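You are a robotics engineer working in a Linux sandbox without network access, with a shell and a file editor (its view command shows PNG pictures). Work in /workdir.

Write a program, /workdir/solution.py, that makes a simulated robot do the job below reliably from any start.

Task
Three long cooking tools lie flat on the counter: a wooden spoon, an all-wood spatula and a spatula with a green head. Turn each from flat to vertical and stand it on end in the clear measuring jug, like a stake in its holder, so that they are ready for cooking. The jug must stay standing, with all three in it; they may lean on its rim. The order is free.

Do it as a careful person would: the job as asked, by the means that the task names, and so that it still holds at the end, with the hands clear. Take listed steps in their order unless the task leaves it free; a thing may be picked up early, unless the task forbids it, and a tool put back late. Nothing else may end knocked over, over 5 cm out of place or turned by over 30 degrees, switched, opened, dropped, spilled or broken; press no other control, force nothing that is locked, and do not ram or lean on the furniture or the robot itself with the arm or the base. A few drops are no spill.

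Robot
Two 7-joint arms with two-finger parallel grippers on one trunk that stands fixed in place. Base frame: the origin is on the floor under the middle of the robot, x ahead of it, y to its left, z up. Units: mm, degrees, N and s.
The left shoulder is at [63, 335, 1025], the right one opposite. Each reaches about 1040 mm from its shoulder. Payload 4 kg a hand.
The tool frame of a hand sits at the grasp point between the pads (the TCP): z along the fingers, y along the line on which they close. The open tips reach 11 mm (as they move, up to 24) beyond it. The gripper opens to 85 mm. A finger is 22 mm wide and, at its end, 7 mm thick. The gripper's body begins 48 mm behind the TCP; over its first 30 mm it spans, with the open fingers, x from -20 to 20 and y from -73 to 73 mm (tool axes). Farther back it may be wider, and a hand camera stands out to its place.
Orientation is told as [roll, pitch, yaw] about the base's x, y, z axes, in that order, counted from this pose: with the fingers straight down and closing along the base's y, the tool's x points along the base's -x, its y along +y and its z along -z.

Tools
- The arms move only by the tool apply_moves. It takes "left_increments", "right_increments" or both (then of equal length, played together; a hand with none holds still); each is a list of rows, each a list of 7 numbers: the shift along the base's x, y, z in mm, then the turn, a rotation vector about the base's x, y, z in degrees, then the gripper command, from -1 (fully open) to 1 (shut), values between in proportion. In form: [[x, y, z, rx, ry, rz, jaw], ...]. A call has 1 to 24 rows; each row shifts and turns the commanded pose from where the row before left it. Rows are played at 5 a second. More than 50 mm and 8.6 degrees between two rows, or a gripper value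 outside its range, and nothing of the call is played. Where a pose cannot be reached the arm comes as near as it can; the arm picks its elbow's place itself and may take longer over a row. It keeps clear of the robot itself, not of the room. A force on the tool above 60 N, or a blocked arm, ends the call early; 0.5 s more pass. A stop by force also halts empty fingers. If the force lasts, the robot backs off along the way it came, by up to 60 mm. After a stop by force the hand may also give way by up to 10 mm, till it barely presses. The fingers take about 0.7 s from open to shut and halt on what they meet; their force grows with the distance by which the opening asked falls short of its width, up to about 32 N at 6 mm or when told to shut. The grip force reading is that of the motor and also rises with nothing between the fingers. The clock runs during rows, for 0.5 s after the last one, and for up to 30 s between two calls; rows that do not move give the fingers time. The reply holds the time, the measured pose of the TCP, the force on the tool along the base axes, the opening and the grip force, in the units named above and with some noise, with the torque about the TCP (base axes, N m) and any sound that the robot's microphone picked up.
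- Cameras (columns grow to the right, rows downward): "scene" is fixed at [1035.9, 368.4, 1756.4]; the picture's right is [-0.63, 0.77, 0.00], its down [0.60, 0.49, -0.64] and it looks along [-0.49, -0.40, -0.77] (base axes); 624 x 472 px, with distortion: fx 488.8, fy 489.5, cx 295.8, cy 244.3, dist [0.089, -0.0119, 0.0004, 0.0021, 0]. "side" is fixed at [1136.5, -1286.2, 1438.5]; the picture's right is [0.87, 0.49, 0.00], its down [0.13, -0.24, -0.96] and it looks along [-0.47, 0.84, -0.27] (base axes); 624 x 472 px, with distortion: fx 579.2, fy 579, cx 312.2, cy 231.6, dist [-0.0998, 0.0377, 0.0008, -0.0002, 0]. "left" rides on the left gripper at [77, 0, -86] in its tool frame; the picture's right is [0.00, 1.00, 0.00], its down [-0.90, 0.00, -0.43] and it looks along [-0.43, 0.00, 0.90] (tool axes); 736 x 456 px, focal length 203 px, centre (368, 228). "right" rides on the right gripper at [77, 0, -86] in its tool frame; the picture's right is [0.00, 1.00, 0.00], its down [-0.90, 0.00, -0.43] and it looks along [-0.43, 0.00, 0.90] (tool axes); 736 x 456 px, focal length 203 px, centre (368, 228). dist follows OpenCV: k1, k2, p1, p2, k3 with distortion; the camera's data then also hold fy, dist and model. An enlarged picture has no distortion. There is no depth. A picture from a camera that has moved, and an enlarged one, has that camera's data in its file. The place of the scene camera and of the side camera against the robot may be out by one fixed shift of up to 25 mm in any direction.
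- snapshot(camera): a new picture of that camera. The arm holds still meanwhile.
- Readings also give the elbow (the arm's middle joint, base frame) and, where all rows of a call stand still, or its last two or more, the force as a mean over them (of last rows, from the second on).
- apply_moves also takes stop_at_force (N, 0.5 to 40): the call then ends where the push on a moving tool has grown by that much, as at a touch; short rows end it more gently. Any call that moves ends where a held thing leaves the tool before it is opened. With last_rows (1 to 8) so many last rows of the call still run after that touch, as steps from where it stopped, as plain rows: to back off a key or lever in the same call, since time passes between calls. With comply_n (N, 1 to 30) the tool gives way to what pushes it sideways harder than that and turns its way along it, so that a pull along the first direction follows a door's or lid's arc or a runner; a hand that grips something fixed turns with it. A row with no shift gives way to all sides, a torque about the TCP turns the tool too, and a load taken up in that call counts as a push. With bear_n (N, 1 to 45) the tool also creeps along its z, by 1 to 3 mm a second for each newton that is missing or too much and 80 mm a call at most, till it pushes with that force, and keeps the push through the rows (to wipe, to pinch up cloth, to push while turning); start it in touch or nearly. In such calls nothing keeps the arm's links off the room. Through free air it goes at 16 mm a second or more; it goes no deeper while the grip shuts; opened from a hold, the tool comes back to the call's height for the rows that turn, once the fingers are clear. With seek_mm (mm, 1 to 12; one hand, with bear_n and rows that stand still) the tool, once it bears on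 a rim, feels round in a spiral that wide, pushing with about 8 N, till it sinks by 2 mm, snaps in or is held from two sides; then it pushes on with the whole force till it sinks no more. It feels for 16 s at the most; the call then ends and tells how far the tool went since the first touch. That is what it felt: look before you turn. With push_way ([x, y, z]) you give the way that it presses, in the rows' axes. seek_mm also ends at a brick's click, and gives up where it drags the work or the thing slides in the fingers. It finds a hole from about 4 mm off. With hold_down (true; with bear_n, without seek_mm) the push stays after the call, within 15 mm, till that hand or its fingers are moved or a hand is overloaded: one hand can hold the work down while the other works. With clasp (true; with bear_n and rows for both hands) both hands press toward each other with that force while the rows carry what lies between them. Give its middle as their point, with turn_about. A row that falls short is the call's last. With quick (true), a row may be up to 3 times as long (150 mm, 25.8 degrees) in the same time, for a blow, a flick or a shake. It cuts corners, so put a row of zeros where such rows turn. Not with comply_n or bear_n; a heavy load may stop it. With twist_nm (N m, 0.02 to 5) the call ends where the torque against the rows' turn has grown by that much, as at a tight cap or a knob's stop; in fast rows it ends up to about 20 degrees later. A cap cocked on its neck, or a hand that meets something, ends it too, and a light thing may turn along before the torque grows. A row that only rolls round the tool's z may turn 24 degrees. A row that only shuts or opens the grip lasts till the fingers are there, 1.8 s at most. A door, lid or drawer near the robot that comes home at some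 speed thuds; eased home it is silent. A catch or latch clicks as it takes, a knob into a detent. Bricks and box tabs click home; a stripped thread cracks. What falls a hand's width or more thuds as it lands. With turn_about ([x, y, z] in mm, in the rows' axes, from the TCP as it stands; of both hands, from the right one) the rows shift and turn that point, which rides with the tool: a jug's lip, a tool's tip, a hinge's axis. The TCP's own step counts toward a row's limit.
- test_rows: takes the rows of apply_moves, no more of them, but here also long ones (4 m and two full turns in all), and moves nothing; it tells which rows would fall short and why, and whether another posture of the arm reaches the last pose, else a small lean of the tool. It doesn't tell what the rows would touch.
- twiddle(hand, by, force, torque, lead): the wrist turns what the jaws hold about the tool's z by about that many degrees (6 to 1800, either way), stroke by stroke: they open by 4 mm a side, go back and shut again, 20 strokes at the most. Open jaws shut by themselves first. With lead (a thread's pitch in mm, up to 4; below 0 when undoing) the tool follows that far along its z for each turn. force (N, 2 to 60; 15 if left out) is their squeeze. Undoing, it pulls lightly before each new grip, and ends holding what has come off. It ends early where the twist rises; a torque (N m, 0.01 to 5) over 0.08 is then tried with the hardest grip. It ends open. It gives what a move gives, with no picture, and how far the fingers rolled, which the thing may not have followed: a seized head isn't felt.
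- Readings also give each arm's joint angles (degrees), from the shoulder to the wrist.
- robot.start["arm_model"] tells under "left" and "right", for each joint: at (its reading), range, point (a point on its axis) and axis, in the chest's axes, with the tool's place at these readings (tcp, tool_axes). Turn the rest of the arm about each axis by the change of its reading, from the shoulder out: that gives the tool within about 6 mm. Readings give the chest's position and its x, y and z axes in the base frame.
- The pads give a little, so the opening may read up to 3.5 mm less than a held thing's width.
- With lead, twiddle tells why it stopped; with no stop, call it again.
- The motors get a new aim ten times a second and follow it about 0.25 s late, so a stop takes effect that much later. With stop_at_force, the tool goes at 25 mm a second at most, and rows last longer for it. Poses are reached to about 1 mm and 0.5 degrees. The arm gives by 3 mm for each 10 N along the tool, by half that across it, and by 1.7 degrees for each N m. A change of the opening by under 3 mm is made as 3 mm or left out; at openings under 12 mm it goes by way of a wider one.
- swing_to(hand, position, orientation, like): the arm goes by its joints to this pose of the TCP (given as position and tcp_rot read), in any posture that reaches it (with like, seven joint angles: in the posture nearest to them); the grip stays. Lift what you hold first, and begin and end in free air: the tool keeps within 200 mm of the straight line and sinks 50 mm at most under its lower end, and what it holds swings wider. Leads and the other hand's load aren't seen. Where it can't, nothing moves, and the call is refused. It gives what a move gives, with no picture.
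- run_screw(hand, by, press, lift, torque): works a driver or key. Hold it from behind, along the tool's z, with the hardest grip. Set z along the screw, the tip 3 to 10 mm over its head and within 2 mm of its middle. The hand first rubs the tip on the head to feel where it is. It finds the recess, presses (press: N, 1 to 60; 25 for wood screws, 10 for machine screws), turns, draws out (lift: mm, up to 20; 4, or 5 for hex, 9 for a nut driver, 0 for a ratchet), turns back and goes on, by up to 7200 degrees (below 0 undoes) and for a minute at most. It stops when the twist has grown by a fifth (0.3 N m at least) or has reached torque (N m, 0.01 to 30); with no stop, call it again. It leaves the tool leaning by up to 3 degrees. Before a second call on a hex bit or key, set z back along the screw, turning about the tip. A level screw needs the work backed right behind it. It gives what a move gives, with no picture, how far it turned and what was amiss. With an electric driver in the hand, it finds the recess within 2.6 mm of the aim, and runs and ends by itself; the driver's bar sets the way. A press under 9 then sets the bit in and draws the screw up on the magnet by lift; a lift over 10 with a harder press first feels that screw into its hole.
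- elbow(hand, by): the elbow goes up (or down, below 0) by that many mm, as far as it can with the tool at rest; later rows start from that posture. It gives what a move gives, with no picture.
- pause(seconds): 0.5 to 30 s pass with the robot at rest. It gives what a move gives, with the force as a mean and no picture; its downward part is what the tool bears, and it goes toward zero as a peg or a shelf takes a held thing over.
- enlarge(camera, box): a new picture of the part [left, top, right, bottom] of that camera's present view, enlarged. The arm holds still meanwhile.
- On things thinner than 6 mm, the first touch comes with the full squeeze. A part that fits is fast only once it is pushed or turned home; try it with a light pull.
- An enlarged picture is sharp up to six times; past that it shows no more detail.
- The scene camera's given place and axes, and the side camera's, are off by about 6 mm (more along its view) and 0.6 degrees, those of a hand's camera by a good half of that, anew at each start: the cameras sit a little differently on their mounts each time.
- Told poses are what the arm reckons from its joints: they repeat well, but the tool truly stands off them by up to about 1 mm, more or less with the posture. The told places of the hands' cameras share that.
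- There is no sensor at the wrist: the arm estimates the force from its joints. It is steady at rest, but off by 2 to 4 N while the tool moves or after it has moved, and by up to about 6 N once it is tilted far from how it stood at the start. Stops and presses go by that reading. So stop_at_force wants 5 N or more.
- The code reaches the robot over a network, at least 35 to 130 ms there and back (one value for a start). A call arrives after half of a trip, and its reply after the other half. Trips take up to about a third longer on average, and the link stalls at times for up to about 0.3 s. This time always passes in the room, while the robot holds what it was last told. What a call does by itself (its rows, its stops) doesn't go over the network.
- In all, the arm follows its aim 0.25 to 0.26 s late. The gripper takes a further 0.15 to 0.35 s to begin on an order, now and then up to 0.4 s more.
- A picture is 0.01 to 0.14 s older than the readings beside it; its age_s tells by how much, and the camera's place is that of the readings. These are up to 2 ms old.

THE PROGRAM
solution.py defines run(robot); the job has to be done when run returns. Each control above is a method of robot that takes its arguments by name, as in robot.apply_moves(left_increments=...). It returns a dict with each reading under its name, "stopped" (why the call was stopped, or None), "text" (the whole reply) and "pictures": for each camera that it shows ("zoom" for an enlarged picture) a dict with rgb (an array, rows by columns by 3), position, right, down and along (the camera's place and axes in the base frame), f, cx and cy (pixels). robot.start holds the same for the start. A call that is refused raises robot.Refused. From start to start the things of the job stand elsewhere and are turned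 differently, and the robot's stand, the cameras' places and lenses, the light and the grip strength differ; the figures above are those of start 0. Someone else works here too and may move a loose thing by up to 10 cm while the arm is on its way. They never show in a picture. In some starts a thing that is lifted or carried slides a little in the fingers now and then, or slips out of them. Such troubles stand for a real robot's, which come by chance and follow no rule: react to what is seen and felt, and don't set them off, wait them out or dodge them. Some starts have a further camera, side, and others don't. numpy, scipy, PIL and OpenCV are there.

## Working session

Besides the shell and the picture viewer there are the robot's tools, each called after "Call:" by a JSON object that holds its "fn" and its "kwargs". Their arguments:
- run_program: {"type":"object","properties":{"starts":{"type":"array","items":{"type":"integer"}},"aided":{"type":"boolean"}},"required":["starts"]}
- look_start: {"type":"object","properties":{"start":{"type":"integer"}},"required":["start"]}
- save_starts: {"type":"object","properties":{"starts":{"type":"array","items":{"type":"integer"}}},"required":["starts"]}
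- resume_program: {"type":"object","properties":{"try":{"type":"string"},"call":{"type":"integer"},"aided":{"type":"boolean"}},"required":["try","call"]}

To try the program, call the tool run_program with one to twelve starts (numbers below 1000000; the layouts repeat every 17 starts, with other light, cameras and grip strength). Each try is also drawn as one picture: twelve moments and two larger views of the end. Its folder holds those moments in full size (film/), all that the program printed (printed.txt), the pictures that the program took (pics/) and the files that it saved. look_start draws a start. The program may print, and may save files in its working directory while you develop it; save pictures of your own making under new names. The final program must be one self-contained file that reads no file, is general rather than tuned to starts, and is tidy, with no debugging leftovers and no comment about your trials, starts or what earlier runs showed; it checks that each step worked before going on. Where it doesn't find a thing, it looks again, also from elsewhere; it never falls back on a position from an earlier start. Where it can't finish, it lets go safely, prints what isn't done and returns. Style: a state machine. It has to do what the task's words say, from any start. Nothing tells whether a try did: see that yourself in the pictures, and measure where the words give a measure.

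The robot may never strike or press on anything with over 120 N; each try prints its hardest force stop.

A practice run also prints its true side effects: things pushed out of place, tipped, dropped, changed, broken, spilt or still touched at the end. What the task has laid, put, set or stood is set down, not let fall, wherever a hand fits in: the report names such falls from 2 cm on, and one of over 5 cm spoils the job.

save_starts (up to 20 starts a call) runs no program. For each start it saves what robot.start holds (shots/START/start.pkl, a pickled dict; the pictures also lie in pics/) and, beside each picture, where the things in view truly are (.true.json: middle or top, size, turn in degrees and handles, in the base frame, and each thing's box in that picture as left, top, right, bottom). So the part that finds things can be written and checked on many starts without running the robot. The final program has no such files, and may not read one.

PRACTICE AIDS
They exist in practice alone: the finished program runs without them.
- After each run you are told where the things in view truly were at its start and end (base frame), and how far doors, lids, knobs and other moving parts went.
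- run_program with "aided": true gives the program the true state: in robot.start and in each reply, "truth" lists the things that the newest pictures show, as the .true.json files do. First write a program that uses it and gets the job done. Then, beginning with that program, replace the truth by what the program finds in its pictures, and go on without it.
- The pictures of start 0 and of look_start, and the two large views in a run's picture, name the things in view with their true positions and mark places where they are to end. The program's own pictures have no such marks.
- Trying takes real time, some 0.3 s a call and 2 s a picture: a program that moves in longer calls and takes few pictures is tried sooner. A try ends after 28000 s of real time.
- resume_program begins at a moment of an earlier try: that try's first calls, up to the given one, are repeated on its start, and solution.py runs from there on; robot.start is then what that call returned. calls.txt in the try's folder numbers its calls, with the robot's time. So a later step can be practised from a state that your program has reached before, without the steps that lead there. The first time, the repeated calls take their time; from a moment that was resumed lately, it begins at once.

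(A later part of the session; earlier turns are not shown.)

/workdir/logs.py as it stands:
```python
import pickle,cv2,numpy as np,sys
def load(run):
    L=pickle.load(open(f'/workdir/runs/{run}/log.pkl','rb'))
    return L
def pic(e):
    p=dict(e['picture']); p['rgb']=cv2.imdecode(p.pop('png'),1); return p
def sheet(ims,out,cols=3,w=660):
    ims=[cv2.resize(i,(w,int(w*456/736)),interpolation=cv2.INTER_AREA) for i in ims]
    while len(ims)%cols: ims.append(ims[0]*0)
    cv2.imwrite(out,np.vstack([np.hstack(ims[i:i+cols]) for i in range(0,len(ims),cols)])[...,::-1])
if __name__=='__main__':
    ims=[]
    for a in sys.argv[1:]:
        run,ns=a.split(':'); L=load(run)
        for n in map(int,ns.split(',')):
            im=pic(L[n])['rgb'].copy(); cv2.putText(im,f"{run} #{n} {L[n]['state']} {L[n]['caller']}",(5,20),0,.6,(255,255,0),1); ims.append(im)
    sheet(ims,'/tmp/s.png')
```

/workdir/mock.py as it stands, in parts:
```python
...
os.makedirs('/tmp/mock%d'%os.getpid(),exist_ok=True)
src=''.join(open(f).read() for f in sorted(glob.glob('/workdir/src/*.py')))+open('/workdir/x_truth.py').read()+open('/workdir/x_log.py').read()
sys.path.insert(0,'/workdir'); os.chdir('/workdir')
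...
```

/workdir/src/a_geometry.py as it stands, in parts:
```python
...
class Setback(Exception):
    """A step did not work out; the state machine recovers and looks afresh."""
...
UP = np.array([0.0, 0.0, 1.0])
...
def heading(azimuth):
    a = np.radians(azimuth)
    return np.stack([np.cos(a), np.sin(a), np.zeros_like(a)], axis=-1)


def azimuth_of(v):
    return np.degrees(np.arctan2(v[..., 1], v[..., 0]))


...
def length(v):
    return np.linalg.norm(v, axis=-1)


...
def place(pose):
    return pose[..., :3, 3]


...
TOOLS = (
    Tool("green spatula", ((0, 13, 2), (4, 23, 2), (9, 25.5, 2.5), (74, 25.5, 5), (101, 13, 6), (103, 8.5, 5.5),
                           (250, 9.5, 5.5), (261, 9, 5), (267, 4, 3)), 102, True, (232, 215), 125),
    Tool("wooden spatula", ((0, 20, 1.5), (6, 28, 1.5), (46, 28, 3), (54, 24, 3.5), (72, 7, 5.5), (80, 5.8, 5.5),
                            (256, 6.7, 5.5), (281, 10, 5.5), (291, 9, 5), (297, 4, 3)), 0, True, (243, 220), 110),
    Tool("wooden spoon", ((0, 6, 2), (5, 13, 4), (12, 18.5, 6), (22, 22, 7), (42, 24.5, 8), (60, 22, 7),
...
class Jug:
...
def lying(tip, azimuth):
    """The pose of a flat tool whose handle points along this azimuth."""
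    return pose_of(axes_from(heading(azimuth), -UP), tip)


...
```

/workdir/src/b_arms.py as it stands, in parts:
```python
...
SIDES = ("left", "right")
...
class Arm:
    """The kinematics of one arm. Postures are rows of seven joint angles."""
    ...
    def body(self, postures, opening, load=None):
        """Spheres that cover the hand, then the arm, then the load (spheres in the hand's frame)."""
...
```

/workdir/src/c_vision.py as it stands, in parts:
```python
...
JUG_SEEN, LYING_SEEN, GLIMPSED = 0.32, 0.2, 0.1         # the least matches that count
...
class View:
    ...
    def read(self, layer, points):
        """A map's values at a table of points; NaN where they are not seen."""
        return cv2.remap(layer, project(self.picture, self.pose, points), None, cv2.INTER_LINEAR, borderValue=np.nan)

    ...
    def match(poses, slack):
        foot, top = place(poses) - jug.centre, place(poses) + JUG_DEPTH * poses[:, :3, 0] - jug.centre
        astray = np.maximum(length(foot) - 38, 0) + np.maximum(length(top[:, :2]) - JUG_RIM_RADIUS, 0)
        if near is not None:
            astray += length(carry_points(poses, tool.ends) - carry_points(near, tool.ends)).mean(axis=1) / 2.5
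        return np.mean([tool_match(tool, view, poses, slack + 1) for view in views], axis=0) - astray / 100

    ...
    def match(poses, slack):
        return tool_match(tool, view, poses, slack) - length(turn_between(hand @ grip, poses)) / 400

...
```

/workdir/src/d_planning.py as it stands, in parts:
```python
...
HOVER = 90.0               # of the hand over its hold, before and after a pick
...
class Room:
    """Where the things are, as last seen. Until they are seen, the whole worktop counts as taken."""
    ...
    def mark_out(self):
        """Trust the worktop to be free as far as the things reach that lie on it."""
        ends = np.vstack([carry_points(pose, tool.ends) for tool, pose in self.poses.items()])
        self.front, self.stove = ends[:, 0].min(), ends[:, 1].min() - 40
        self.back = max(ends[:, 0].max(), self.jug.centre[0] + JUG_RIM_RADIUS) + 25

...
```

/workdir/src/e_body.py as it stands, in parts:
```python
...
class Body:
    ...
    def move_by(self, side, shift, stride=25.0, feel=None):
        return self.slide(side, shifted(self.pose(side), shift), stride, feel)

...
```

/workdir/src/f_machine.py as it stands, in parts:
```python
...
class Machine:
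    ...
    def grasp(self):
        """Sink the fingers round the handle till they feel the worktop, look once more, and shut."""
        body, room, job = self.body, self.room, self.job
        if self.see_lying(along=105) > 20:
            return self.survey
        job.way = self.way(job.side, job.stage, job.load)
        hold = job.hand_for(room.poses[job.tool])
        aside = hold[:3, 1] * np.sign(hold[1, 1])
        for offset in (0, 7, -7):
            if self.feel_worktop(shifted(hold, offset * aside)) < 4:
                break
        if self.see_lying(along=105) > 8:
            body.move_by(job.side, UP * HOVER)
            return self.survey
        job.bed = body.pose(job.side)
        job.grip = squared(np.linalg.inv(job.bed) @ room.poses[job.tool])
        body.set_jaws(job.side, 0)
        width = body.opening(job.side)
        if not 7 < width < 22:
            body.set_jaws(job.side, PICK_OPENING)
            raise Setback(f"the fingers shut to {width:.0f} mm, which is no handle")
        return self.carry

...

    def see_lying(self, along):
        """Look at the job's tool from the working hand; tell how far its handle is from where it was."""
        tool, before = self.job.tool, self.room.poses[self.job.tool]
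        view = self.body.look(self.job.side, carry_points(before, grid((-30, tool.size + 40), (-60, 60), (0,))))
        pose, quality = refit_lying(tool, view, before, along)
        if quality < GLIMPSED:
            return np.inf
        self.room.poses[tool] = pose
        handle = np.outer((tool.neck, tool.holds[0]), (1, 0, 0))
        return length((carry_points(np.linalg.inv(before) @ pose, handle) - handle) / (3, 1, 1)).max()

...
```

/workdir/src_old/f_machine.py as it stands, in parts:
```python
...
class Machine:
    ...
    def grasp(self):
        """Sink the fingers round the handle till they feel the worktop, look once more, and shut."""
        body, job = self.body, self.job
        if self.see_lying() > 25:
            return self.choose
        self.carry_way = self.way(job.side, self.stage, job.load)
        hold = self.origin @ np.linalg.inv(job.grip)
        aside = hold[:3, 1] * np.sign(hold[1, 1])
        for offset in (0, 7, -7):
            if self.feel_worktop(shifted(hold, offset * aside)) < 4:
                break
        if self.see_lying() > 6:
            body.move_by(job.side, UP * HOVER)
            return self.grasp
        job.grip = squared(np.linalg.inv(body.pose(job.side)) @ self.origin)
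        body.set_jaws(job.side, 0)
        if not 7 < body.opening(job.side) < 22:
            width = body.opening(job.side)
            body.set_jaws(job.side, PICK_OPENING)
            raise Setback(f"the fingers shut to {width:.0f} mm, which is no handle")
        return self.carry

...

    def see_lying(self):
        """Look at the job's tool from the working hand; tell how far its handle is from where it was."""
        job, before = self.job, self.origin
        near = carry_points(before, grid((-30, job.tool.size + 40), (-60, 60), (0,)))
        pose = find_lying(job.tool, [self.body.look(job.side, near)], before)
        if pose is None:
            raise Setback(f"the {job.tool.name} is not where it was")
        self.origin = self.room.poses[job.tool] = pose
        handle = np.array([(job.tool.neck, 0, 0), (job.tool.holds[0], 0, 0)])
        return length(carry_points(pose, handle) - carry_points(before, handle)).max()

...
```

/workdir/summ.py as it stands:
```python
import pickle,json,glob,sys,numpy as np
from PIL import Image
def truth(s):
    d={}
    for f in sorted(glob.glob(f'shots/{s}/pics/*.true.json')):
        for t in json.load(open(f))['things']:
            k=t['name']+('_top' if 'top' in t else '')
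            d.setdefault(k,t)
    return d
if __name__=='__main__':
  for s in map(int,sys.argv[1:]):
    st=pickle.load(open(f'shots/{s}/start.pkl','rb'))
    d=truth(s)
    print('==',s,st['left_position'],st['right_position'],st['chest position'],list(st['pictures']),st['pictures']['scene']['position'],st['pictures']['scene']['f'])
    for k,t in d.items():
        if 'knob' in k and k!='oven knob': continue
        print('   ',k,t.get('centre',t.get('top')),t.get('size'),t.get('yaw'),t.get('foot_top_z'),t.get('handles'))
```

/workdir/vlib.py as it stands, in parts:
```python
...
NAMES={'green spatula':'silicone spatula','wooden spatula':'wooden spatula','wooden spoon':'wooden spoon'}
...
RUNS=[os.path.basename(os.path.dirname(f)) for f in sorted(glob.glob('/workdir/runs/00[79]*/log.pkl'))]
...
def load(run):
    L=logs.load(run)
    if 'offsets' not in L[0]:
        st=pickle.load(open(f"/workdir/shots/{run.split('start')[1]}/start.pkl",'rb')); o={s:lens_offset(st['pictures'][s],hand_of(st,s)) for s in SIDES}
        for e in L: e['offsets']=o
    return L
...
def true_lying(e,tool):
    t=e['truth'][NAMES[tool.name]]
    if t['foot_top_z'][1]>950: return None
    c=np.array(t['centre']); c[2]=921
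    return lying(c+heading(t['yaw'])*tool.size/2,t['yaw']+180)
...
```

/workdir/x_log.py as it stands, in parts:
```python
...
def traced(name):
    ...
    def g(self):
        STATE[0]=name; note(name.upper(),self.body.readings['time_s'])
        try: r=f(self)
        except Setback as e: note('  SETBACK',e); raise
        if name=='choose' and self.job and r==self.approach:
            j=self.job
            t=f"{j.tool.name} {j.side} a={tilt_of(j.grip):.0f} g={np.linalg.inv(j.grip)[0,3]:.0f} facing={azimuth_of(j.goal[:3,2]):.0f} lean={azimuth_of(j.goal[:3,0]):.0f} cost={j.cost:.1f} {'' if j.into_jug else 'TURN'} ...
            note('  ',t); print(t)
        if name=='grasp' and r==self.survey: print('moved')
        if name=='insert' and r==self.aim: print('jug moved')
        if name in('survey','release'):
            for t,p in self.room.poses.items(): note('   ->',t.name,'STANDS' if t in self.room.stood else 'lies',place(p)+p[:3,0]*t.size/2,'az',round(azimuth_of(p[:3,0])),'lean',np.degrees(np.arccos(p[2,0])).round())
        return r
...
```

View /workdir/runs/011_start42/film.png

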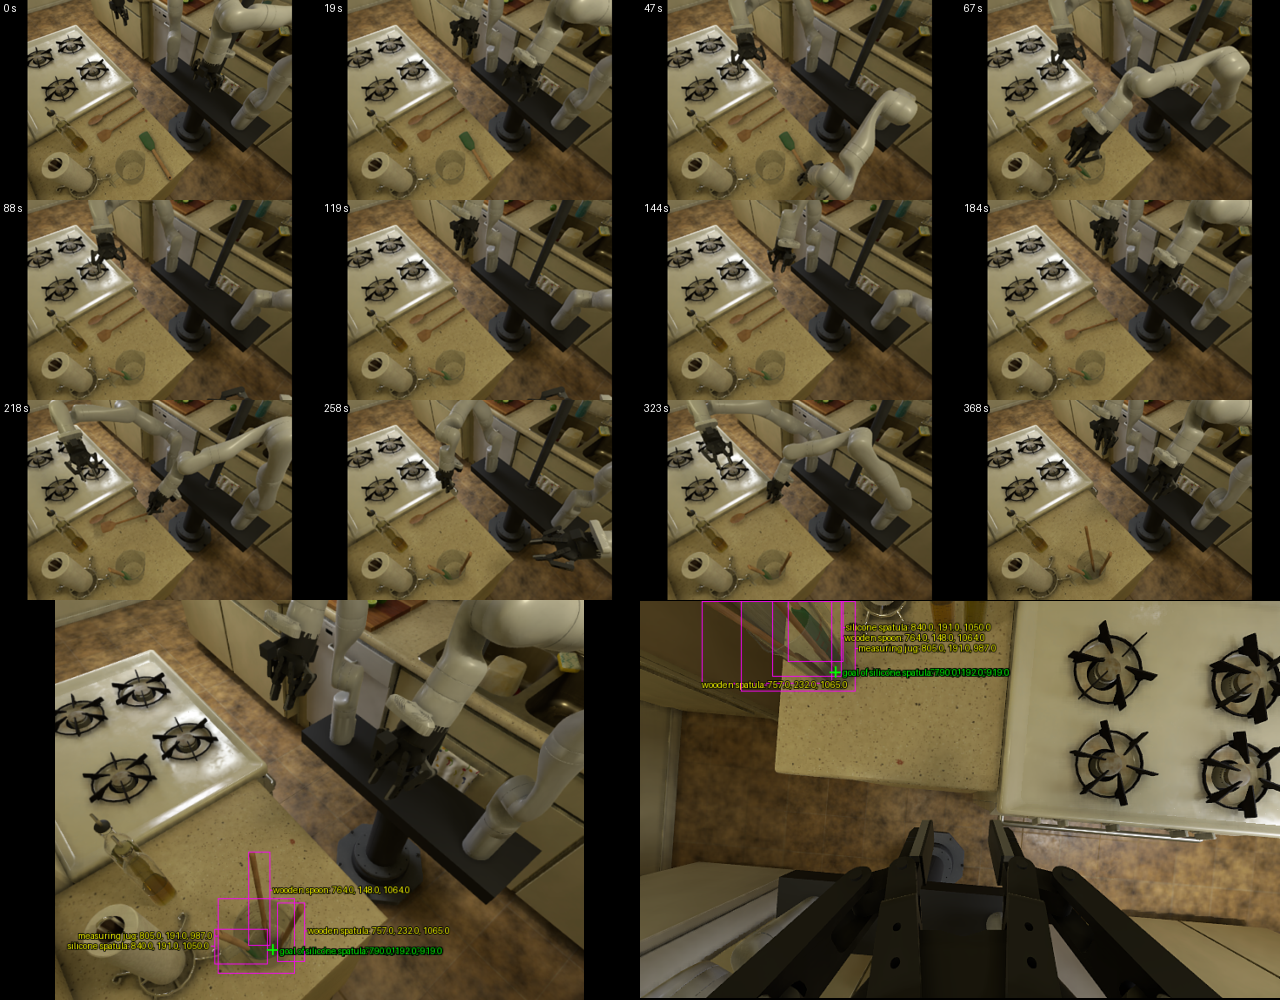

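```bash
cd /workdir; grep -v -E "swing_to|apply_moves|  pic " runs/011_start42/trace.txt | cut -c1-150; grep -B3 -A1 "SETBACK the tool sl" runs/011_start{42,39}/trace.txt -h | cut -c1-220
```

```text
offsets {'left': 1.25, 'right': -1.5}
SURVEY 0.0
    * find_jug (array([797., 194.]), np.float64(357.0)) q 0.54
    * search_lying green spatula [655. 185. 921.] q [0.47, 0.39]
    * search_lying wooden spatula [681. -68. 921.] q [0.39, 0.4]
    * search_lying wooden spoon [ 685. -181.  921.] q [0.45, 0.39]
    * search_lying wooden spatula [681. -68. 921.] q [0.39, 0.4]
    * search_lying wooden spoon [ 685. -181.  921.] q [0.45, 0.39]
    * search_lying wooden spatula [681. -68. 921.] q [0.39, 0.4]
   -> green spatula lies [655. 185. 921.] az 82 lean 90.0
   -> wooden spoon lies [ 685. -181.  921.] az 179 lean 90.0
   -> wooden spatula lies [685. -56. 921.] az 180 lean 90.0
CHOOSE 19.2
   green spatula left a=20 g=240 facing=0 lean=0 cost=1.4 
APPROACH 19.2
GRASP 39.7
    * see_lying 5.7 q 0.45
    * see_lying 1.6 q 0.36
CARRY 48.8
AIM 56.0
    * find_held a 19.4 was 20.0 tip [-211.    0.   96.] was [-223.    0.  103.] q 0.46
    * find_jug (array([796., 196.]), np.float64(0.0)) q 0.53
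INSERT 61.7
    * find_held a 22.6 was 19.4 tip [-206.    0.  107.] was [-211.    0.   96.] q 0.5
    * find_jug (array([796., 196.]), np.float64(0.0)) q 0.63
    * find_held a 23.0 was 22.6 tip [-206.    0.  109.] was [-206.    0.  107.] q 0.44
    * find_jug (array([796., 196.]), np.float64(0.0)) q 0.63
RELEASE 74.8
    * find_jug (array([796., 196.]), np.float64(0.0)) q 0.6
    * fit_standing green spatula q 0.39
   -> green spatula STANDS [ 839.  193. 1051.] az 2 lean 12.0
   -> wooden spoon lies [ 685. -181.  921.] az 179 lean 90.0
   -> wooden spatula lies [685. -56. 921.] az 180 lean 90.0
CHOOSE 77.9
   wooden spoon right a=20 g=258 facing=45 lean=135 cost=1.5 
APPROACH 77.9
GRASP 95.7
    * see_lying 11.9 q 0.45
    * see_lying 0.5 q 0.38
CARRY 104.8
  SETBACK the tool slipped out of the fingers
RECOVER 106.4
SURVEY 107.9
    * find_jug (array([797., 194.]), np.float64(3.0)) q 0.5
    * fit_standing green spatula q 0.11
    * search_lying wooden spatula [681. -68. 921.] q [0.39, 0.4]
    * search_lying wooden spoon [ 677. -180.  921.] q [0.45, 0.39]
    * search_lying wooden spatula [681. -68. 921.] q [0.39, 0.4]
   -> wooden spoon lies [ 677. -180.  921.] az 178 lean 90.0
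   -> wooden spatula lies [686. -56. 921.] az 180 lean 90.0
   -> green spatula STANDS [ 840.  193. 1051.] az 0 lean 12.0
CHOOSE 126.0
   wooden spatula right a=10 g=247 facing=45 lean=-135 cost=0.4 
APPROACH 126.0
GRASP 150.9
    * see_lying 4.5 q 0.49
    * see_lying 0.4 q 0.3
CARRY 160.1
  SETBACK the tool slipped out of the fingers
RECOVER 164.9
SURVEY 166.3
    * find_jug (array([797., 194.]), np.float64(3.0)) q 0.48
    * fit_standing green spatula q 0.13
    * search_lying wooden spatula [662. -16. 921.] q [0.4, 0.34]
    * search_lying wooden spoon [ 676. -180.  921.] q [0.45, 0.4]
    * search_lying wooden spatula [662. -15. 921.] q [0.4, 0.35]
   -> wooden spoon lies [ 676. -180.  921.] az 178 lean 90.0
   -> wooden spatula lies [662. -15. 921.] az 162 lean 90.0
   -> green spatula STANDS [ 841.  194. 1051.] az 0 lean 12.0
CHOOSE 183.8
   wooden spatula left a=30 g=255 facing=-45 lean=135 cost=1.1 
APPROACH 183.8
GRASP 206.8
    * see_lying 8.2 q 0.39
    * see_lying 1.1 q 0.32
CARRY 216.5
AIM 225.6
    * find_held a 26.3 was 30.1 tip [-221.   -0.  134.] was [-212.   -0.  148.] q 0.38
    * find_jug (array([794., 196.]), np.float64(0.0)) q 0.62
INSERT 231.5
    * find_held a 22.3 was 26.3 tip [-232.    0.  120.] was [-221.   -0.  134.] q 0.48
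    * find_jug (array([795., 197.]), np.float64(0.0)) q 0.64
    * find_held a 22.5 was 22.3 tip [-229.    0.  120.] was [-232.    0.  120.] q 0.48
    * find_jug (array([794., 196.]), np.float64(0.0)) q 0.64
RELEASE 244.0
    * find_jug (array([791., 197.]), np.float64(357.0)) q 0.52
    * fit_standing green spatula q 0.35
    * fit_standing wooden spatula q 0.48
   -> wooden spoon lies [ 676. -180.  921.] az 178 lean 90.0
   -> wooden spatula STANDS [ 755.  234. 1066.] az 137 lean 10.0
   -> green spatula STANDS [ 839.  195. 1051.] az -11 lean 11.0
CHOOSE 247.1
   wooden spoon right a=10 g=254 facing=14 lean=-120 cost=1.3 
APPROACH 247.1
GRASP 258.1
    * see_lying 11.5 q 0.46
    * see_lying 0.3 q 0.29
CARRY 267.4
  SETBACK the tool slipped out of the fingers
RECOVER 269.0
SURVEY 270.4
    * find_jug (array([792., 196.]), np.float64(351.0)) q 0.44
    * fit_standing green spatula q 0.09
    * fit_standing wooden spatula q 0.26
    * search_lying wooden spoon [ 678. -181.  921.] q [0.4, 0.38]
   -> wooden spoon lies [ 678. -181.  921.] az 176 lean 90.0
   -> green spatula STANDS [ 835.  189. 1051.] az -8 lean 12.0
   -> wooden spatula STANDS [ 755.  230. 1067.] az 133 lean 11.0
CHOOSE 288.8
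   wooden spoon left a=30 g=262 facing=-30 lean=-120 cost=3.2 
APPROACH 288.8
GRASP 309.9
    * see_lying 14.0 q 0.38
    * see_lying 2.5 q 0.31
CARRY 324.9
AIM 334.9
    * find_held a 42.3 was 30.1 tip [-181.   -0.  190.] was [-219.   -0.  152.] q 0.43
    * find_jug (array([791., 198.]), np.float64(354.0)) q 0.53
INSERT 341.4
    * find_held a 42.3 was 42.3 tip [-183.   -0.  191.] was [-181.   -0.  190.] q 0.52
    * find_jug (array([790., 199.]), np.float64(354.0)) q 0.59
    * find_held a 42.3 was 42.3 tip [-184.   -0.  192.] was [-183.   -0.  191.] q 0.45
    * find_jug (array([791., 199.]), np.float64(357.0)) q 0.57
RELEASE 354.0
    * find_jug (array([790., 199.]), np.float64(354.0)) q 0.61
    * fit_standing green spatula q 0.4
    * fit_standing wooden spatula q 0.17
    * fit_standing wooden spoon q 0.33
   -> wooden spoon STANDS [ 761.  147. 1063.] az -116 lean 17.0
   -> green spatula STANDS [ 837.  192. 1051.] az -4 lean 12.0
   -> wooden spatula STANDS [ 754.  236. 1066.] az 131 lean 11.0
CHOOSE 356.6
SURVEY 356.6
    * find_jug (array([790., 196.]), np.float64(351.0)) q 0.45
    * fit_standing green spatula q 0.12
    * fit_standing wooden spatula q 0.25
    * fit_standing wooden spoon q 0.31
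   -> green spatula STANDS [ 839.  190. 1050.] az -4 lean 11.0
   -> wooden spatula STANDS [ 755.  229. 1067.] az 139 lean 11.0
   -> wooden spoon STANDS [ 761.  147. 1063.] az -121 lean 17.0
REPORT 368.1
      apply_moves right 104.8 [ 574. -169.  943.] [ 18.  25.  -4.  98.  15.  39. 148.] off 1 F [0.5, -0.3, 0.0] w 12.4  
CARRY 104.8
      apply_moves right 106.4 [ 575. -169. 1033.] [ 16.  20.  -7.  88.  12.  54. 152.] off 6 F [-0.3, 0.0, 0.3] w 0.0 stopped in row 6 (right hand): the held thing left the tool; the commanded pose is now the 
  SETBACK the tool slipped out of the fingers
RECOVER 106.4
--
CARRY 160.1
      apply_moves right 162.0 [ 583.  -60. 1032.] [ 28.  33.  -3.  64.   7.  74. 148.] off 7 F [0.1, 0.0, -0.4] w 12.4  
      swing_to right 164.9 [ 578.    8. 1034.] [ 30.  30. -10.  73.  14.  59. 111.] off 0.0 F [0.5, -0.6, 0.7] w 0.0 stopped (right hand): the held thing left the tool; the commanded pose is now the measured 
  SETBACK the tool slipped out of the fingers
RECOVER 164.9
--
      apply_moves right 267.4 [ 572. -166.  942.] [  4.  32. -26.  87.  22.  56. 143.] off 1 F [0.4, -0.5, 0.0] w 12.4  
CARRY 267.4
      apply_moves right 269.0 [ 573. -166. 1020.] [  3.  28. -28.  78.  19.  68. 146.] off 7 F [-0.1, 0.4, -0.6] w 0.0 stopped in row 7 (right hand): the held thing left the tool; the commanded pose is now the 
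  SETBACK the tool slipped out of the fingers
RECOVER 269.0
--
      apply_moves left 180.6 [625.  11. 942.] [ 35.  40.  -1.  70.  18.  55. 129.] off 1 F [-1.2, -0.4, 0.8] w 12.5  
CARRY 180.6
      apply_moves left 182.4 [ 626.   11. 1032.] [ 34.  37.  -3.  60.  17.  69. 133.] off 6 F [0.4, -0.8, -0.1] w 0.0 stopped in row 6 (left hand): the held thing left the tool; the commanded pose is now the  
  SETBACK the tool slipped out of the fingers
RECOVER 182.4
```

```bash
cd /workdir && python - <<'E'
import glob,re,os
for f in sorted(glob.glob('runs/*/trace.txt')):
    L=open(f).read().split('\n'); out=[]; job=None; t0=None
    for i,l in enumerate(L):
        m=re.match(r'\s+(green spatula|wooden spatula|wooden spoon) (left|right) a=(\S+)',l)
        if m: job=m.group(1).split()[0][0]+m.group(1).split()[1][:3]+' '+m.group(2)[0]+m.group(3)
        if l.startswith('CARRY'):
            t0=float(l.split()[1]); w=re.findall(r' w (\S+)',L[i-1]); out.append([job,'w'+w[0] if w else '','ok'])
        if 'SETBACK the tool slipped' in l:
            m=re.match(r'\s+\S+ \S+ (\S+) \[(.*?)\]',L[i-1]); out[-1][2]=f"SLIP dt={float(m.group(1))-t0:.1f} z={m.group(2).split()[2]}"
    print(f.split('/')[1],' | '.join(' '.join(o) for o in out) if any(o[2]!='ok' for o in out) else len(out))
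E
```

```text
007_start0 9
007_start1 gspa r20 w17.3 ok | gspa r20 w16.4 ok | wspa r-10 w12.4 SLIP dt=1.2 z=990. | wspa r-10 w12.4 ok | wspa r-10 w12.4 SLIP dt=1.4 z=996. | wspa r-10 w12.4 ok | wspa r-10 w12.4 SLIP dt=191.2 z=951.
007_start12 9
007_start15 12
007_start2 gspa l-10 w16.6 ok | gspa l-10 w16.3 ok | gspa l-10 w17.3 ok | wspa r-20 w12.5 SLIP dt=95.4 z=952. | wspo r20 w12.5 ok
007_start6 gspa l30 w17.2 ok | wspa r10 w12.4 ok | wspo r-28 w12.4 SLIP dt=1.9 z=1034. | wspo r-28 w12.4 ok
007_start7 9
007_start9 gspa l20 w16.8 ok | gspa l20 w16.8 ok | gspa l20 w16.8 ok | gspa l20 w17.2 ok | gspa l20 w16.4 SLIP dt=2.6 z=1032. | gspa l20 w16.4 ok | gspa l20 w17.2 ok | gspa l20 w16.4 ok | gspa l20 w17.2 ok | wspo r10 w12.4 ok | wspa l-10 w11.1 SLIP dt=1.1 z=991.
008_start1 1
008_start12 1
008_start15 1
008_start2 2
008_start7 1
008_start9 1
009_start18 3
009_start19 3
009_start20 3
009_start21 3
009_start22 3
009_start25 gspa l20 w16.6 ok | wspa l20 w12.5 SLIP dt=1.2 z=1000. | wspa l20 w12.5 ok | wspa l20 w12.5 ok | wspo r30 w12.5 SLIP dt=4.9 z=1076. | wspo l10 w12.5 ok
009_start26 4
009_start28 3
009_start30 4
009_start31 3
009_start32 4
009_start33 4
011_start37 4
011_start38 3
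011_start39 gspa l20 w16.8 ok | wspa l20 w12.5 SLIP dt=1.8 z=1032. | wspa r10 w12.5 ok | wspo r20 w12.5 ok
011_start42 gspa l20 w16.8 ok | wspo r20 w12.4 SLIP dt=1.6 z=1033. | wspa r10 w12.4 SLIP dt=4.8 z=1034. | wspa l30 w12.0 ok | wspo r10 w12.4 SLIP dt=1.6 z=1020. | wspo l30 w12.4 ok
```

```bash
cd /workdir && python - <<'E'
def sub(f,a,b):
    s=open(f).read(); assert s.count(a)==1,(f,a,s.count(a)); open(f,'w').write(s.replace(a,b))
f='src/f_machine.py'
sub(f,'''        if self.see_lying(along=105) > 20:
            return self.survey
''','''        if self.see_lying() > 25:
            return self.choose
''')
sub(f,'''        if self.see_lying(along=105) > 8:
            body.move_by(job.side, UP * HOVER)
            return self.survey
''','''        if self.see_lying() > 8:
            body.move_by(job.side, UP * HOVER)
            return self.choose
''')
sub(f,"def see_lying(self, along):","def see_lying(self):")
sub(f,'''view, before, along)
        if quality < GLIMPSED:
            return np.inf
''','''view, before, 105)
        if quality < GLIMPSED:
            raise Setback(f"the {tool.name} is not where it was")
''')
s=open('x_log.py').read().replace("if name=='grasp' and r==self.survey","if name=='grasp' and r==self.choose"); open('x_log.py','w').write(s)
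E
grep -A3 "^SURVEY" /tmp/mock3578/trace.txt | grep -e '->' | tail -3; grep -e '->' /tmp/mock3578/trace.txt | tail -3
(timeout 550 python mock.py 0:1 1:1 2:1 3:1 4:1 6:1 7:1 8:1 0:2 1:2 2:2 3:2 4:2 5:2 6:2 7:2 8:2 > /tmp/m1.txt 2>&1 &
timeout 550 python mock.py 9:1 10:1 11:1 12:1 13:1 14:1 15:1 16:1 9:2 10:2 11:2 12:2 13:2 14:2 15:2 16:2 > /tmp/m2.txt 2>&1; wait)
cat /tmp/m1.txt /tmp/m2.txt | grep -v -E "facing=|^cpu|^t |slipped|^moved|All three" | uniq -c
```

```text
   -> green spatula lies [776. 169. 921.] az -92 lean 90.0
   -> wooden spatula STANDS [ 665.  277. 1061.] az 60 lean 10.0
   -> wooden spoon STANDS [ 591.  246. 1060.] az 165 lean 14.0
      1 == 0:1
      1 == 1:1
      1 == 2:1
      1 == 3:1
      1 == 4:1
     11 Setback in choose: no tool can be reached
      1 Not standing in the jug: wooden spoon
      1 == 6:1
     10 Setback in choose: no tool can be reached
      1 Not standing in the jug: green spatula
      1 == 7:1
      1 == 8:1
      1 == 0:2
      7 Setback in choose: no tool can be reached
      1 Not standing in the jug: green spatula, wooden spatula, wooden spoon
      1 == 1:2
      1 == 2:2
      1 == 3:2
     10 Setback in choose: no tool can be reached
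      1 Not standing in the jug: wooden spatula
      1 == 4:2
     11 Setback in choose: no tool can be reached
      1 Not standing in the jug: wooden spoon
      1 == 5:2
      1 == 6:2
     11 Setback in choose: no tool can be reached
      1 Not standing in the jug: green spatula, wooden spatula
      1 == 7:2
      1 == 8:2
      1 /tmp/mock3854
      1 == 9:1
      1 == 10:1
     11 Setback in choose: no tool can be reached
      1 Not standing in the jug: green spatula
      1 == 11:1
      1 == 12:1
      1 == 13:1
     10 Setback in choose: no tool can be reached
      1 Not standing in the jug: wooden spatula
      1 == 14:1
      1 == 15:1
     12 Setback in choose: no tool can be reached
      1 Not standing in the jug: green spatula
      1 == 16:1
      1 == 9:2
     11 Setback in choose: no tool can be reached
      1 Not standing in the jug: green spatula, wooden spatula
      1 == 10:2
      1 == 11:2
      8 Setback in choose: no tool can be reached
      1 Not standing in the jug: green spatula
      1 == 12:2
     12 Setback in choose: no tool can be reached
      1 Not standing in the jug: green spatula
      1 == 13:2
     11 Setback in choose: no tool can be reached
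      1 Not standing in the jug: green spatula, wooden spatula, wooden spoon
      1 == 14:2
      1 == 15:2
      1 == 16:2
      1 /tmp/mock3853
```

```bash
cd /workdir && python - <<'E'
import re
for d in ('/tmp/mock3854','/tmp/mock3853'):
    for part in open(d+'/trace.txt').read().split('========= ')[1:]:
        if 'no tool can be' in part:
            L=part.split('\n'); print(L[0], [l for l in L if 'find_jug' in l][-1][15:50], 'disturbed',part.count('DISTURBED'),'slips',part.count('slipped'))
            for l in [l for l in L if '->' in l][-3:]:
                if 'lies' in l: print(l)
E
python summ.py 0 1 2 3 4 6 | grep -v knob | cut -c1-130 | head -40
```

```text
4:1 (array([786., 214.]), -4.0) q 0 disturbed 0 slips 2
   -> wooden spoon lies [849. 171. 921.] az 37 lean 90.0
6:1 (array([665., 189.]), 32.0) q 0 disturbed 2 slips 3
   -> green spatula lies [777. 261. 921.] az -107 lean 90.0
0:2 (array([712., 219.]), -155.0) q 0 disturbed 1 slips 6
   -> green spatula lies [788. 120. 921.] az 90 lean 90.0
   -> wooden spatula lies [734. 291. 921.] az -25 lean 90.0
   -> wooden spoon lies [ 805. -123.  921.] az -11 lean 90.0
3:2 (array([640., 281.]), 99.0) q 0 disturbed 4 slips 2
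   -> wooden spatula lies [712. 285. 921.] az 73 lean 90.0
4:2 (array([786., 214.]), -4.0) q 0 disturbed 0 slips 2
   -> wooden spoon lies [734. -20. 921.] az -27 lean 90.0
6:2 (array([665., 189.]), 32.0) q 0 disturbed 3 slips 2
   -> green spatula lies [722.  34. 921.] az 168 lean 90.0
   -> wooden spatula lies [721. -89. 921.] az -40 lean 90.0
10:1 (array([744., 156.]), -179.0) q 0 disturbed 0 slips 2
   -> green spatula lies [821.  90. 921.] az -102 lean 90.0
13:1 (array([795., 196.]), 177.0) q 0 disturbed 2 slips 2
   -> wooden spatula lies [897.  86. 921.] az 103 lean 90.0
15:1 (array([721., 149.]), -4.0) q 0 disturbed 1 slips 1
   -> green spatula lies [667.  70. 921.] az -23 lean 90.0
9:2 (array([741., 289.]), 51.0) q 0 disturbed 3 slips 2
   -> green spatula lies [718.  96. 921.] az -57 lean 90.0
   -> wooden spatula lies [714. -27. 921.] az -5 lean 90.0
11:2 (array([870., 155.]), 0.0) q 0 disturbed 0 slips 5
   -> green spatula lies [830. 214. 921.] az 34 lean 90.0
12:2 (array([607., 198.]), 113.0) q 0 disturbed 0 slips 1
   -> green spatula lies [738. 130. 921.] az 61 lean 90.0
13:2 (array([795., 196.]), 177.0) q 0 disturbed 1 slips 2
   -> green spatula lies [738.  34. 921.] az -4 lean 90.0
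   -> wooden spatula lies [738. -50. 921.] az 8 lean 90.0
   -> wooden spoon lies [792. 104. 921.] az -27 lean 90.0
== 0 [357.3, 118.1, 1160.3] [312.3, -570.3, 1110.1] [0.0, 0.1, 1024.8] ['scene', 'right', 'left', 'side'] [1035.9  368.4 1756.4] 4
    wooden spoon [702.0, -208.0, 923.0] [299.0, 48.0, 16.0] -176.0 [915.0, 931.0] [[761.0, -204.0, 921.0]]
    measuring jug_top [712.0, 219.0, 919.0] [72.0, 72.0] -155.0 None None
    wooden spatula [792.0, -60.0, 921.0] [297.0, 57.0, 11.0] 0.0 [915.0, 926.0] [[731.0, -60.0, 921.0]]
    silicone spatula [792.0, 50.0, 921.0] [266.0, 54.0, 13.0] 0.0 [915.0, 928.0] [[743.0, 50.0, 922.0]]
    burner grate [666.0, -518.0, 931.0] [194.0, 218.0, 27.0] -9.0 [918.0, 945.0] None
    measuring jug [699.0, 213.0, 987.0] [173.0, 120.0, 145.0] -155.0 [915.0, 1060.0] [[626.0, 179.0, 995.0]]
== 1 [427.6, 168.5, 1110.9] [324.2, -190.3, 1219.5] [-0.2, -0.1, 1024.9] ['scene', 'right', 'left', 'side'] [ 877.9  669.3 1821.7]
    wooden spoon [628.0, -252.0, 923.0] [299.0, 48.0, 16.0] 10.0 [915.0, 931.0] [[569.0, -261.0, 921.0]]
    measuring jug_top [615.0, 143.0, 919.0] [72.0, 72.0] 21.0 None None
    wooden spatula [612.0, -111.0, 921.0] [297.0, 57.0, 11.0] 170.0 [915.0, 926.0] [[672.0, -122.0, 921.0]]
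    silicone spatula [587.0, 0.0, 921.0] [266.0, 54.0, 13.0] 0.0 [915.0, 928.0] [[538.0, 0.0, 922.0]]
    measuring jug [629.0, 148.0, 987.0] [173.0, 120.0, 145.0] 21.0 [915.0, 1060.0] [[704.0, 176.0, 995.0]]
== 2 [426.4, 174.5, 1110.2] [315.7, -569.2, 1202.0] [0.0, -0.1, 1024.7] ['scene', 'right', 'left', 'side'] [1111.9  668.1 1914. ] 
    wooden spoon [710.0, -200.0, 923.0] [299.0, 48.0, 16.0] 0.0 [915.0, 931.0] [[651.0, -200.0, 921.0]]
    measuring jug_top [820.0, 160.0, 919.0] [72.0, 72.0] 0.0 None None
    wooden spatula [690.0, -116.0, 921.0] [297.0, 57.0, 11.0] 176.0 [915.0, 926.0] [[751.0, -120.0, 921.0]]
    silicone spatula [663.0, 127.0, 921.0] [266.0, 54.0, 13.0] 76.0 [915.0, 928.0] [[651.0, 80.0, 922.0]]
    burner grate [616.0, -518.0, 931.0] [194.0, 218.0, 27.0] -9.0 [918.0, 945.0] None
    measuring jug [835.0, 160.0, 987.0] [173.0, 120.0, 145.0] 0.0 [915.0, 1060.0] [[915.0, 160.0, 995.0]]
== 3 [322.6, 193.9, 1192.1] [329.3, -553.0, 1146.6] [-0.2, 0.0, 1024.8] ['scene', 'right', 'left', 'side'] [1106.3  430.3 1591.7] 
    wooden spoon [660.0, -161.0, 923.0] [299.0, 48.0, 16.0] 0.0 [915.0, 931.0] [[601.0, -161.0, 921.0]]
    measuring jug_top [640.0, 281.0, 919.0] [72.0, 72.0] 99.0 None None
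    wooden spatula [580.0, -44.0, 921.0] [297.0, 57.0, 11.0] 167.0 [915.0, 927.0] [[640.0, -58.0, 921.0]]
    silicone spatula [604.0, 74.0, 921.0] [266.0, 54.0, 13.0] 8.0 [915.0, 928.0] [[555.0, 67.0, 922.0]]
    burner grate [566.0, -468.0, 931.0] [194.0, 218.0, 27.0] -9.0 [918.0, 945.0] None
    measuring jug [638.0, 295.0, 987.0] [173.0, 120.0, 145.0] 99.0 [915.0, 1060.0] [[626.0, 375.0, 995.0]]
== 4 [340.6, 160.4, 1193.5] [336.1, -167.9, 1205.4] [-0.2, -0.0, 1024.9] ['scene', 'right', 'left', 'side'] [1126.4  306.4 1701.4]
    wooden spoon [825.0, -139.0, 923.0] [299.0, 48.0, 16.0] -3.0 [915.0, 931.0] [[766.0, -136.0, 921.0]]
    measuring jug_top [786.0, 214.0, 919.0] [72.0, 72.0] -4.0 None None
    wooden spatula [804.0, -60.0, 921.0] [297.0, 57.0, 11.0] 0.0 [915.0, 926.0] [[743.0, -60.0, 921.0]]
    silicone spatula [725.0, 88.0, 921.0] [266.0, 54.0, 13.0] 2.0 [915.0, 928.0] [[676.0, 87.0, 922.0]]
== 6 [331.1, 177.2, 1180.0] [347.9, -144.0, 1172.0] [0.1, 0.0, 1024.8] ['scene', 'right', 'left', 'side'] [ 690.9  542.  1628.9] 5
    wooden spoon [761.0, -197.0, 923.0] [299.0, 48.0, 16.0] 168.0 [915.0, 931.0] [[819.0, -210.0, 921.0]]
    measuring jug_top [665.0, 189.0, 919.0] [72.0, 72.0] 32.0 None None
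    wooden spatula [716.0, -60.0, 921.0] [297.0, 57.0, 11.0] 0.0 [915.0, 926.0] [[655.0, -60.0, 921.0]]
    silicone spatula [735.0, 41.0, 921.0] [266.0, 54.0, 13.0] -4.0 [915.0, 928.0] [[686.0, 45.0, 922.0]]
    measuring jug [677.0, 197.0, 987.0] [173.0, 120.0, 145.0] 32.0 [915.0, 1060.0] [[745.0, 240.0, 995.0]]
```

```bash
cd /workdir && for s in 37 38 39; do echo == $s; grep -E -e "^   -> .* lies|see_lying|SETBACK|^SURVEY|facing" runs/011_start$s/trace.txt | cut -c1-100 | head -24; done; python - <<'E'
from vlib import *
for run in RUNS:
    L=load(run); prev={}
    for n,e in enumerate(L):
        for t in TOOLS:
            if NAMES[t.name] not in e['fresh']: continue
            T=true_lying(e,t)
            if T is None: prev.pop(t,None); continue
            c=place(T)+T[:3,0]*t.size/2; a=azimuth_of(T[:3,0])
            if t in prev and length(c-prev[t][0])>15: print(run,n,e['state'],t.name,prev[t][0][:2],round(prev[t][1]),'->',c[:2],round(a))
            prev[t]=c,a
E
```

```text
== 37
SURVEY 0.0
   -> green spatula lies [607.  73. 921.] az -172 lean 90.0
   -> wooden spatula lies [585. -46. 921.] az -13 lean 90.0
   -> wooden spoon lies [ 666. -166.  921.] az 178 lean 90.0
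   wooden spatula right a=-10 g=239 facing=30 lean=30 cost=1.2 
    * see_lying 2.3 q 0.35
    * see_lying 35.1 q 0.27
SURVEY 58.4
   -> green spatula lies [608.  73. 921.] az -172 lean 90.0
   -> wooden spatula lies [673. -59. 921.] az -13 lean 90.0
   -> wooden spoon lies [ 666. -166.  921.] az 178 lean 90.0
   green spatula left a=20 g=240 facing=45 lean=45 cost=0.1 
    * see_lying 4.3 q 0.5
    * see_lying 1.1 q 0.38
   -> wooden spatula lies [673. -59. 921.] az -13 lean 90.0
   -> wooden spoon lies [ 666. -166.  921.] az 178 lean 90.0
   wooden spoon right a=20 g=258 facing=75 lean=165 cost=0.6 
    * see_lying 7.2 q 0.41
    * see_lying 0.4 q 0.32
   -> wooden spatula lies [673. -59. 921.] az -13 lean 90.0
   wooden spatula right a=-180 g=110 facing=-180 lean=-148 cost=1.5 TURN
    * see_lying 2.9 q 0.49
    * see_lying 2.3 q 0.29
SURVEY 252.1
== 38
SURVEY 0.0
   -> green spatula lies [725.  86. 921.] az -179 lean 90.0
   -> wooden spoon lies [ 827. -141.  921.] az 176 lean 90.0
   -> wooden spatula lies [803. -61. 921.] az 180 lean 90.0
   green spatula left a=20 g=240 facing=15 lean=15 cost=0.1 
    * see_lying 4.2 q 0.48
    * see_lying 28.7 q 0.22
SURVEY 62.5
   -> green spatula lies [795. 106. 921.] az -178 lean 90.0
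   -> wooden spatula lies [803. -61. 921.] az 180 lean 90.0
   -> wooden spoon lies [ 827. -140.  921.] az 176 lean 90.0
   green spatula left a=20 g=240 facing=15 lean=15 cost=0.1 
    * see_lying 5.1 q 0.48
    * see_lying 1.4 q 0.33
   -> wooden spatula lies [803. -61. 921.] az 180 lean 90.0
   -> wooden spoon lies [ 827. -140.  921.] az 176 lean 90.0
   wooden spatula right a=20 g=251 facing=60 lean=-120 cost=0.3 
    * see_lying 2.9 q 0.48
    * see_lying 0.9 q 0.38
   -> wooden spoon lies [ 827. -140.  921.] az 176 lean 90.0
   wooden spoon right a=10 g=254 facing=30 lean=120 cost=0.9 
    * see_lying 2.4 q 0.48
    * see_lying 0.6 q 0.3
SURVEY 280.2
== 39
SURVEY 0.0
   -> wooden spoon lies [ 693. -169.  921.] az 179 lean 90.0
   -> green spatula lies [706.  28. 921.] az -176 lean 90.0
   -> wooden spatula lies [690. -59. 921.] az 180 lean 90.0
   green spatula left a=20 g=240 facing=15 lean=15 cost=0.1 
    * see_lying 1.2 q 0.52
    * see_lying 1.1 q 0.34
   -> wooden spoon lies [ 693. -169.  921.] az 179 lean 90.0
   -> wooden spatula lies [690. -59. 921.] az 180 lean 90.0
   wooden spatula right a=10 g=247 facing=45 lean=-135 cost=0.1 
    * see_lying 1.0 q 0.42
    * see_lying inf q 0.0
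SURVEY 129.0
   -> wooden spoon lies [ 692. -168.  921.] az 179 lean 90.0
   -> wooden spatula lies [727.  23. 921.] az -174 lean 90.0
   wooden spatula left a=20 g=251 facing=45 lean=-135 cost=0.2 
    * see_lying 0.8 q 0.47
    * see_lying 0.4 q 0.36
  SETBACK the tool slipped out of the fingers
SURVEY 183.8
   -> wooden spoon lies [ 693. -169.  921.] az 179 lean 90.0
   -> wooden spatula lies [719.  24. 921.] az -173 lean 90.0
   wooden spatula right a=10 g=247 facing=45 lean=-135 cost=0.4 
    * see_lying 1.1 q 0.43
007_start1 9 grasp green spatula [587.  -1.] 180 -> [647. -10.] -179
007_start15 37 survey green spatula [642.   1.] 19 -> [ 588. -129.] -71
007_start9 9 grasp green spatula [753. 102.] 179 -> [774.  20.] 179
007_start9 27 survey green spatula [776.  21.] 180 -> [754.  21.] 180
009_start25 39 survey wooden spoon [ 685. -170.] 180 -> [601.   9.] 164
009_start26 15 grasp wooden spoon [ 753. -120.] 180 -> [ 689. -110.] -179
009_start26 29 survey wooden spatula [714. -27.] -5 -> [672.  58.] -94
009_start30 27 survey green spatula [738.  34.] -4 -> [679. -33.] -94
009_start32 4 grasp green spatula [642.   1.] 19 -> [696. -22.] 19
009_start32 7 survey green spatula [696. -22.] 19 -> [581.  65.] 109
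009_start33 15 grasp wooden spatula [ 652. -106.] 4 -> [723. -76.] 3
009_start33 33 survey wooden spatula [723. -76.] 3 -> [ 636. -116.] -87
```

```bash
cd /workdir && cat > tp.py <<'E'
"""planner coverage: target tool moved / dropped"""
import sys,time,pickle
from vlib import *
from summ import truth as truth_of
def layout(n):
    st=pickle.load(open(f'/workdir/shots/{n}/start.pkl','rb')); d=truth_of(n); room=Room()
    for tool in TOOLS:
        t=d[NAMES[tool.name]]; c=np.array(t['centre']); c[2]=921
        room.poses[tool]=lying(c+heading(t['yaw'])*tool.size/2,t['yaw']+180)
    j=d['measuring jug_top']; room.jug=Jug(np.array(j['top']),j['yaw']); room.mark_out()
    return room,{k:Arm(st,k) for k in SIDES},d
if __name__=='__main__':
    for n in range(17):
        room,arms,d=layout(n)
        k=[(k,t['centre']) for k,t in d.items() if k in('rear left burner knob','burner grate','oil pourer','paper towel roll')]
        print(n,'front',round(room.front),'back',round(room.back),'stove',round(room.stove),'jug',room.jug.centre[:2],k, [x for x in d if 'knob' not in x and 'spatula' not in x and 'spoon' not in x and 'jug' not in x and 'grate' not in x])
E
python tp.py
```

```text
0 front 553 back 966 stove -258 jug [712. 219.] [('rear left burner knob', [505.0, -385.0, 837.0]), ('burner grate', [666.0, -518.0, 931.0])] []
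1 front 454 back 800 stove -318 jug [615. 143.] [] []
2 front 542 back 904 stove -240 jug [820. 160.] [('burner grate', [616.0, -518.0, 931.0]), ('rear left burner knob', [455.0, -385.0, 837.0])] []
3 front 435 back 834 stove -201 jug [640. 281.] [('burner grate', [566.0, -468.0, 931.0]), ('rear left burner knob', [405.0, -335.0, 837.0])] []
4 front 592 back 999 stove -187 jug [786. 214.] [] []
5 front 542 back 867 stove -210 jug [640. 233.] [('rear left burner knob', [505.0, -385.0, 837.0])] []
6 front 568 back 932 stove -268 jug [665. 189.] [('rear left burner knob', [505.0, -385.0, 837.0])] []
7 front 486 back 810 stove -260 jug [617. 126.] [('rear left burner knob', [455.0, -435.0, 837.0])] []
8 front 536 back 879 stove -210 jug [795. 190.] [('burner grate', [616.0, -518.0, 931.0]), ('rear left burner knob', [455.0, -385.0, 837.0])] []
9 front 566 back 928 stove -160 jug [741. 289.] [('rear left burner knob', [455.0, -335.0, 837.0])] []
10 front 555 back 890 stove -245 jug [744. 156.] [('rear left burner knob', [505.0, -385.0, 837.0])] []
11 front 610 back 954 stove -245 jug [870. 155.] [] []
12 front 484 back 846 stove -199 jug [607. 198.] [('burner grate', [616.0, -518.0, 931.0]), ('rear left burner knob', [455.0, -385.0, 837.0])] []
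13 front 605 back 963 stove -256 jug [795. 196.] [] []
14 front 517 back 920 stove -297 jug [817.  44.] [] []
15 front 496 back 846 stove -318 jug [721. 149.] [] []
16 front 504 back 876 stove -291 jug [769.  98.] [('rear left burner knob', [455.0, -435.0, 837.0]), ('burner grate', [616.0, -568.0, 931.0])] []
```

```bash
cd /workdir && python logs.py 011_start37:0,1 011_start38:0,1 011_start39:0,1 011_start42:0,1 009_start30:0
```

```text
(no output)
```

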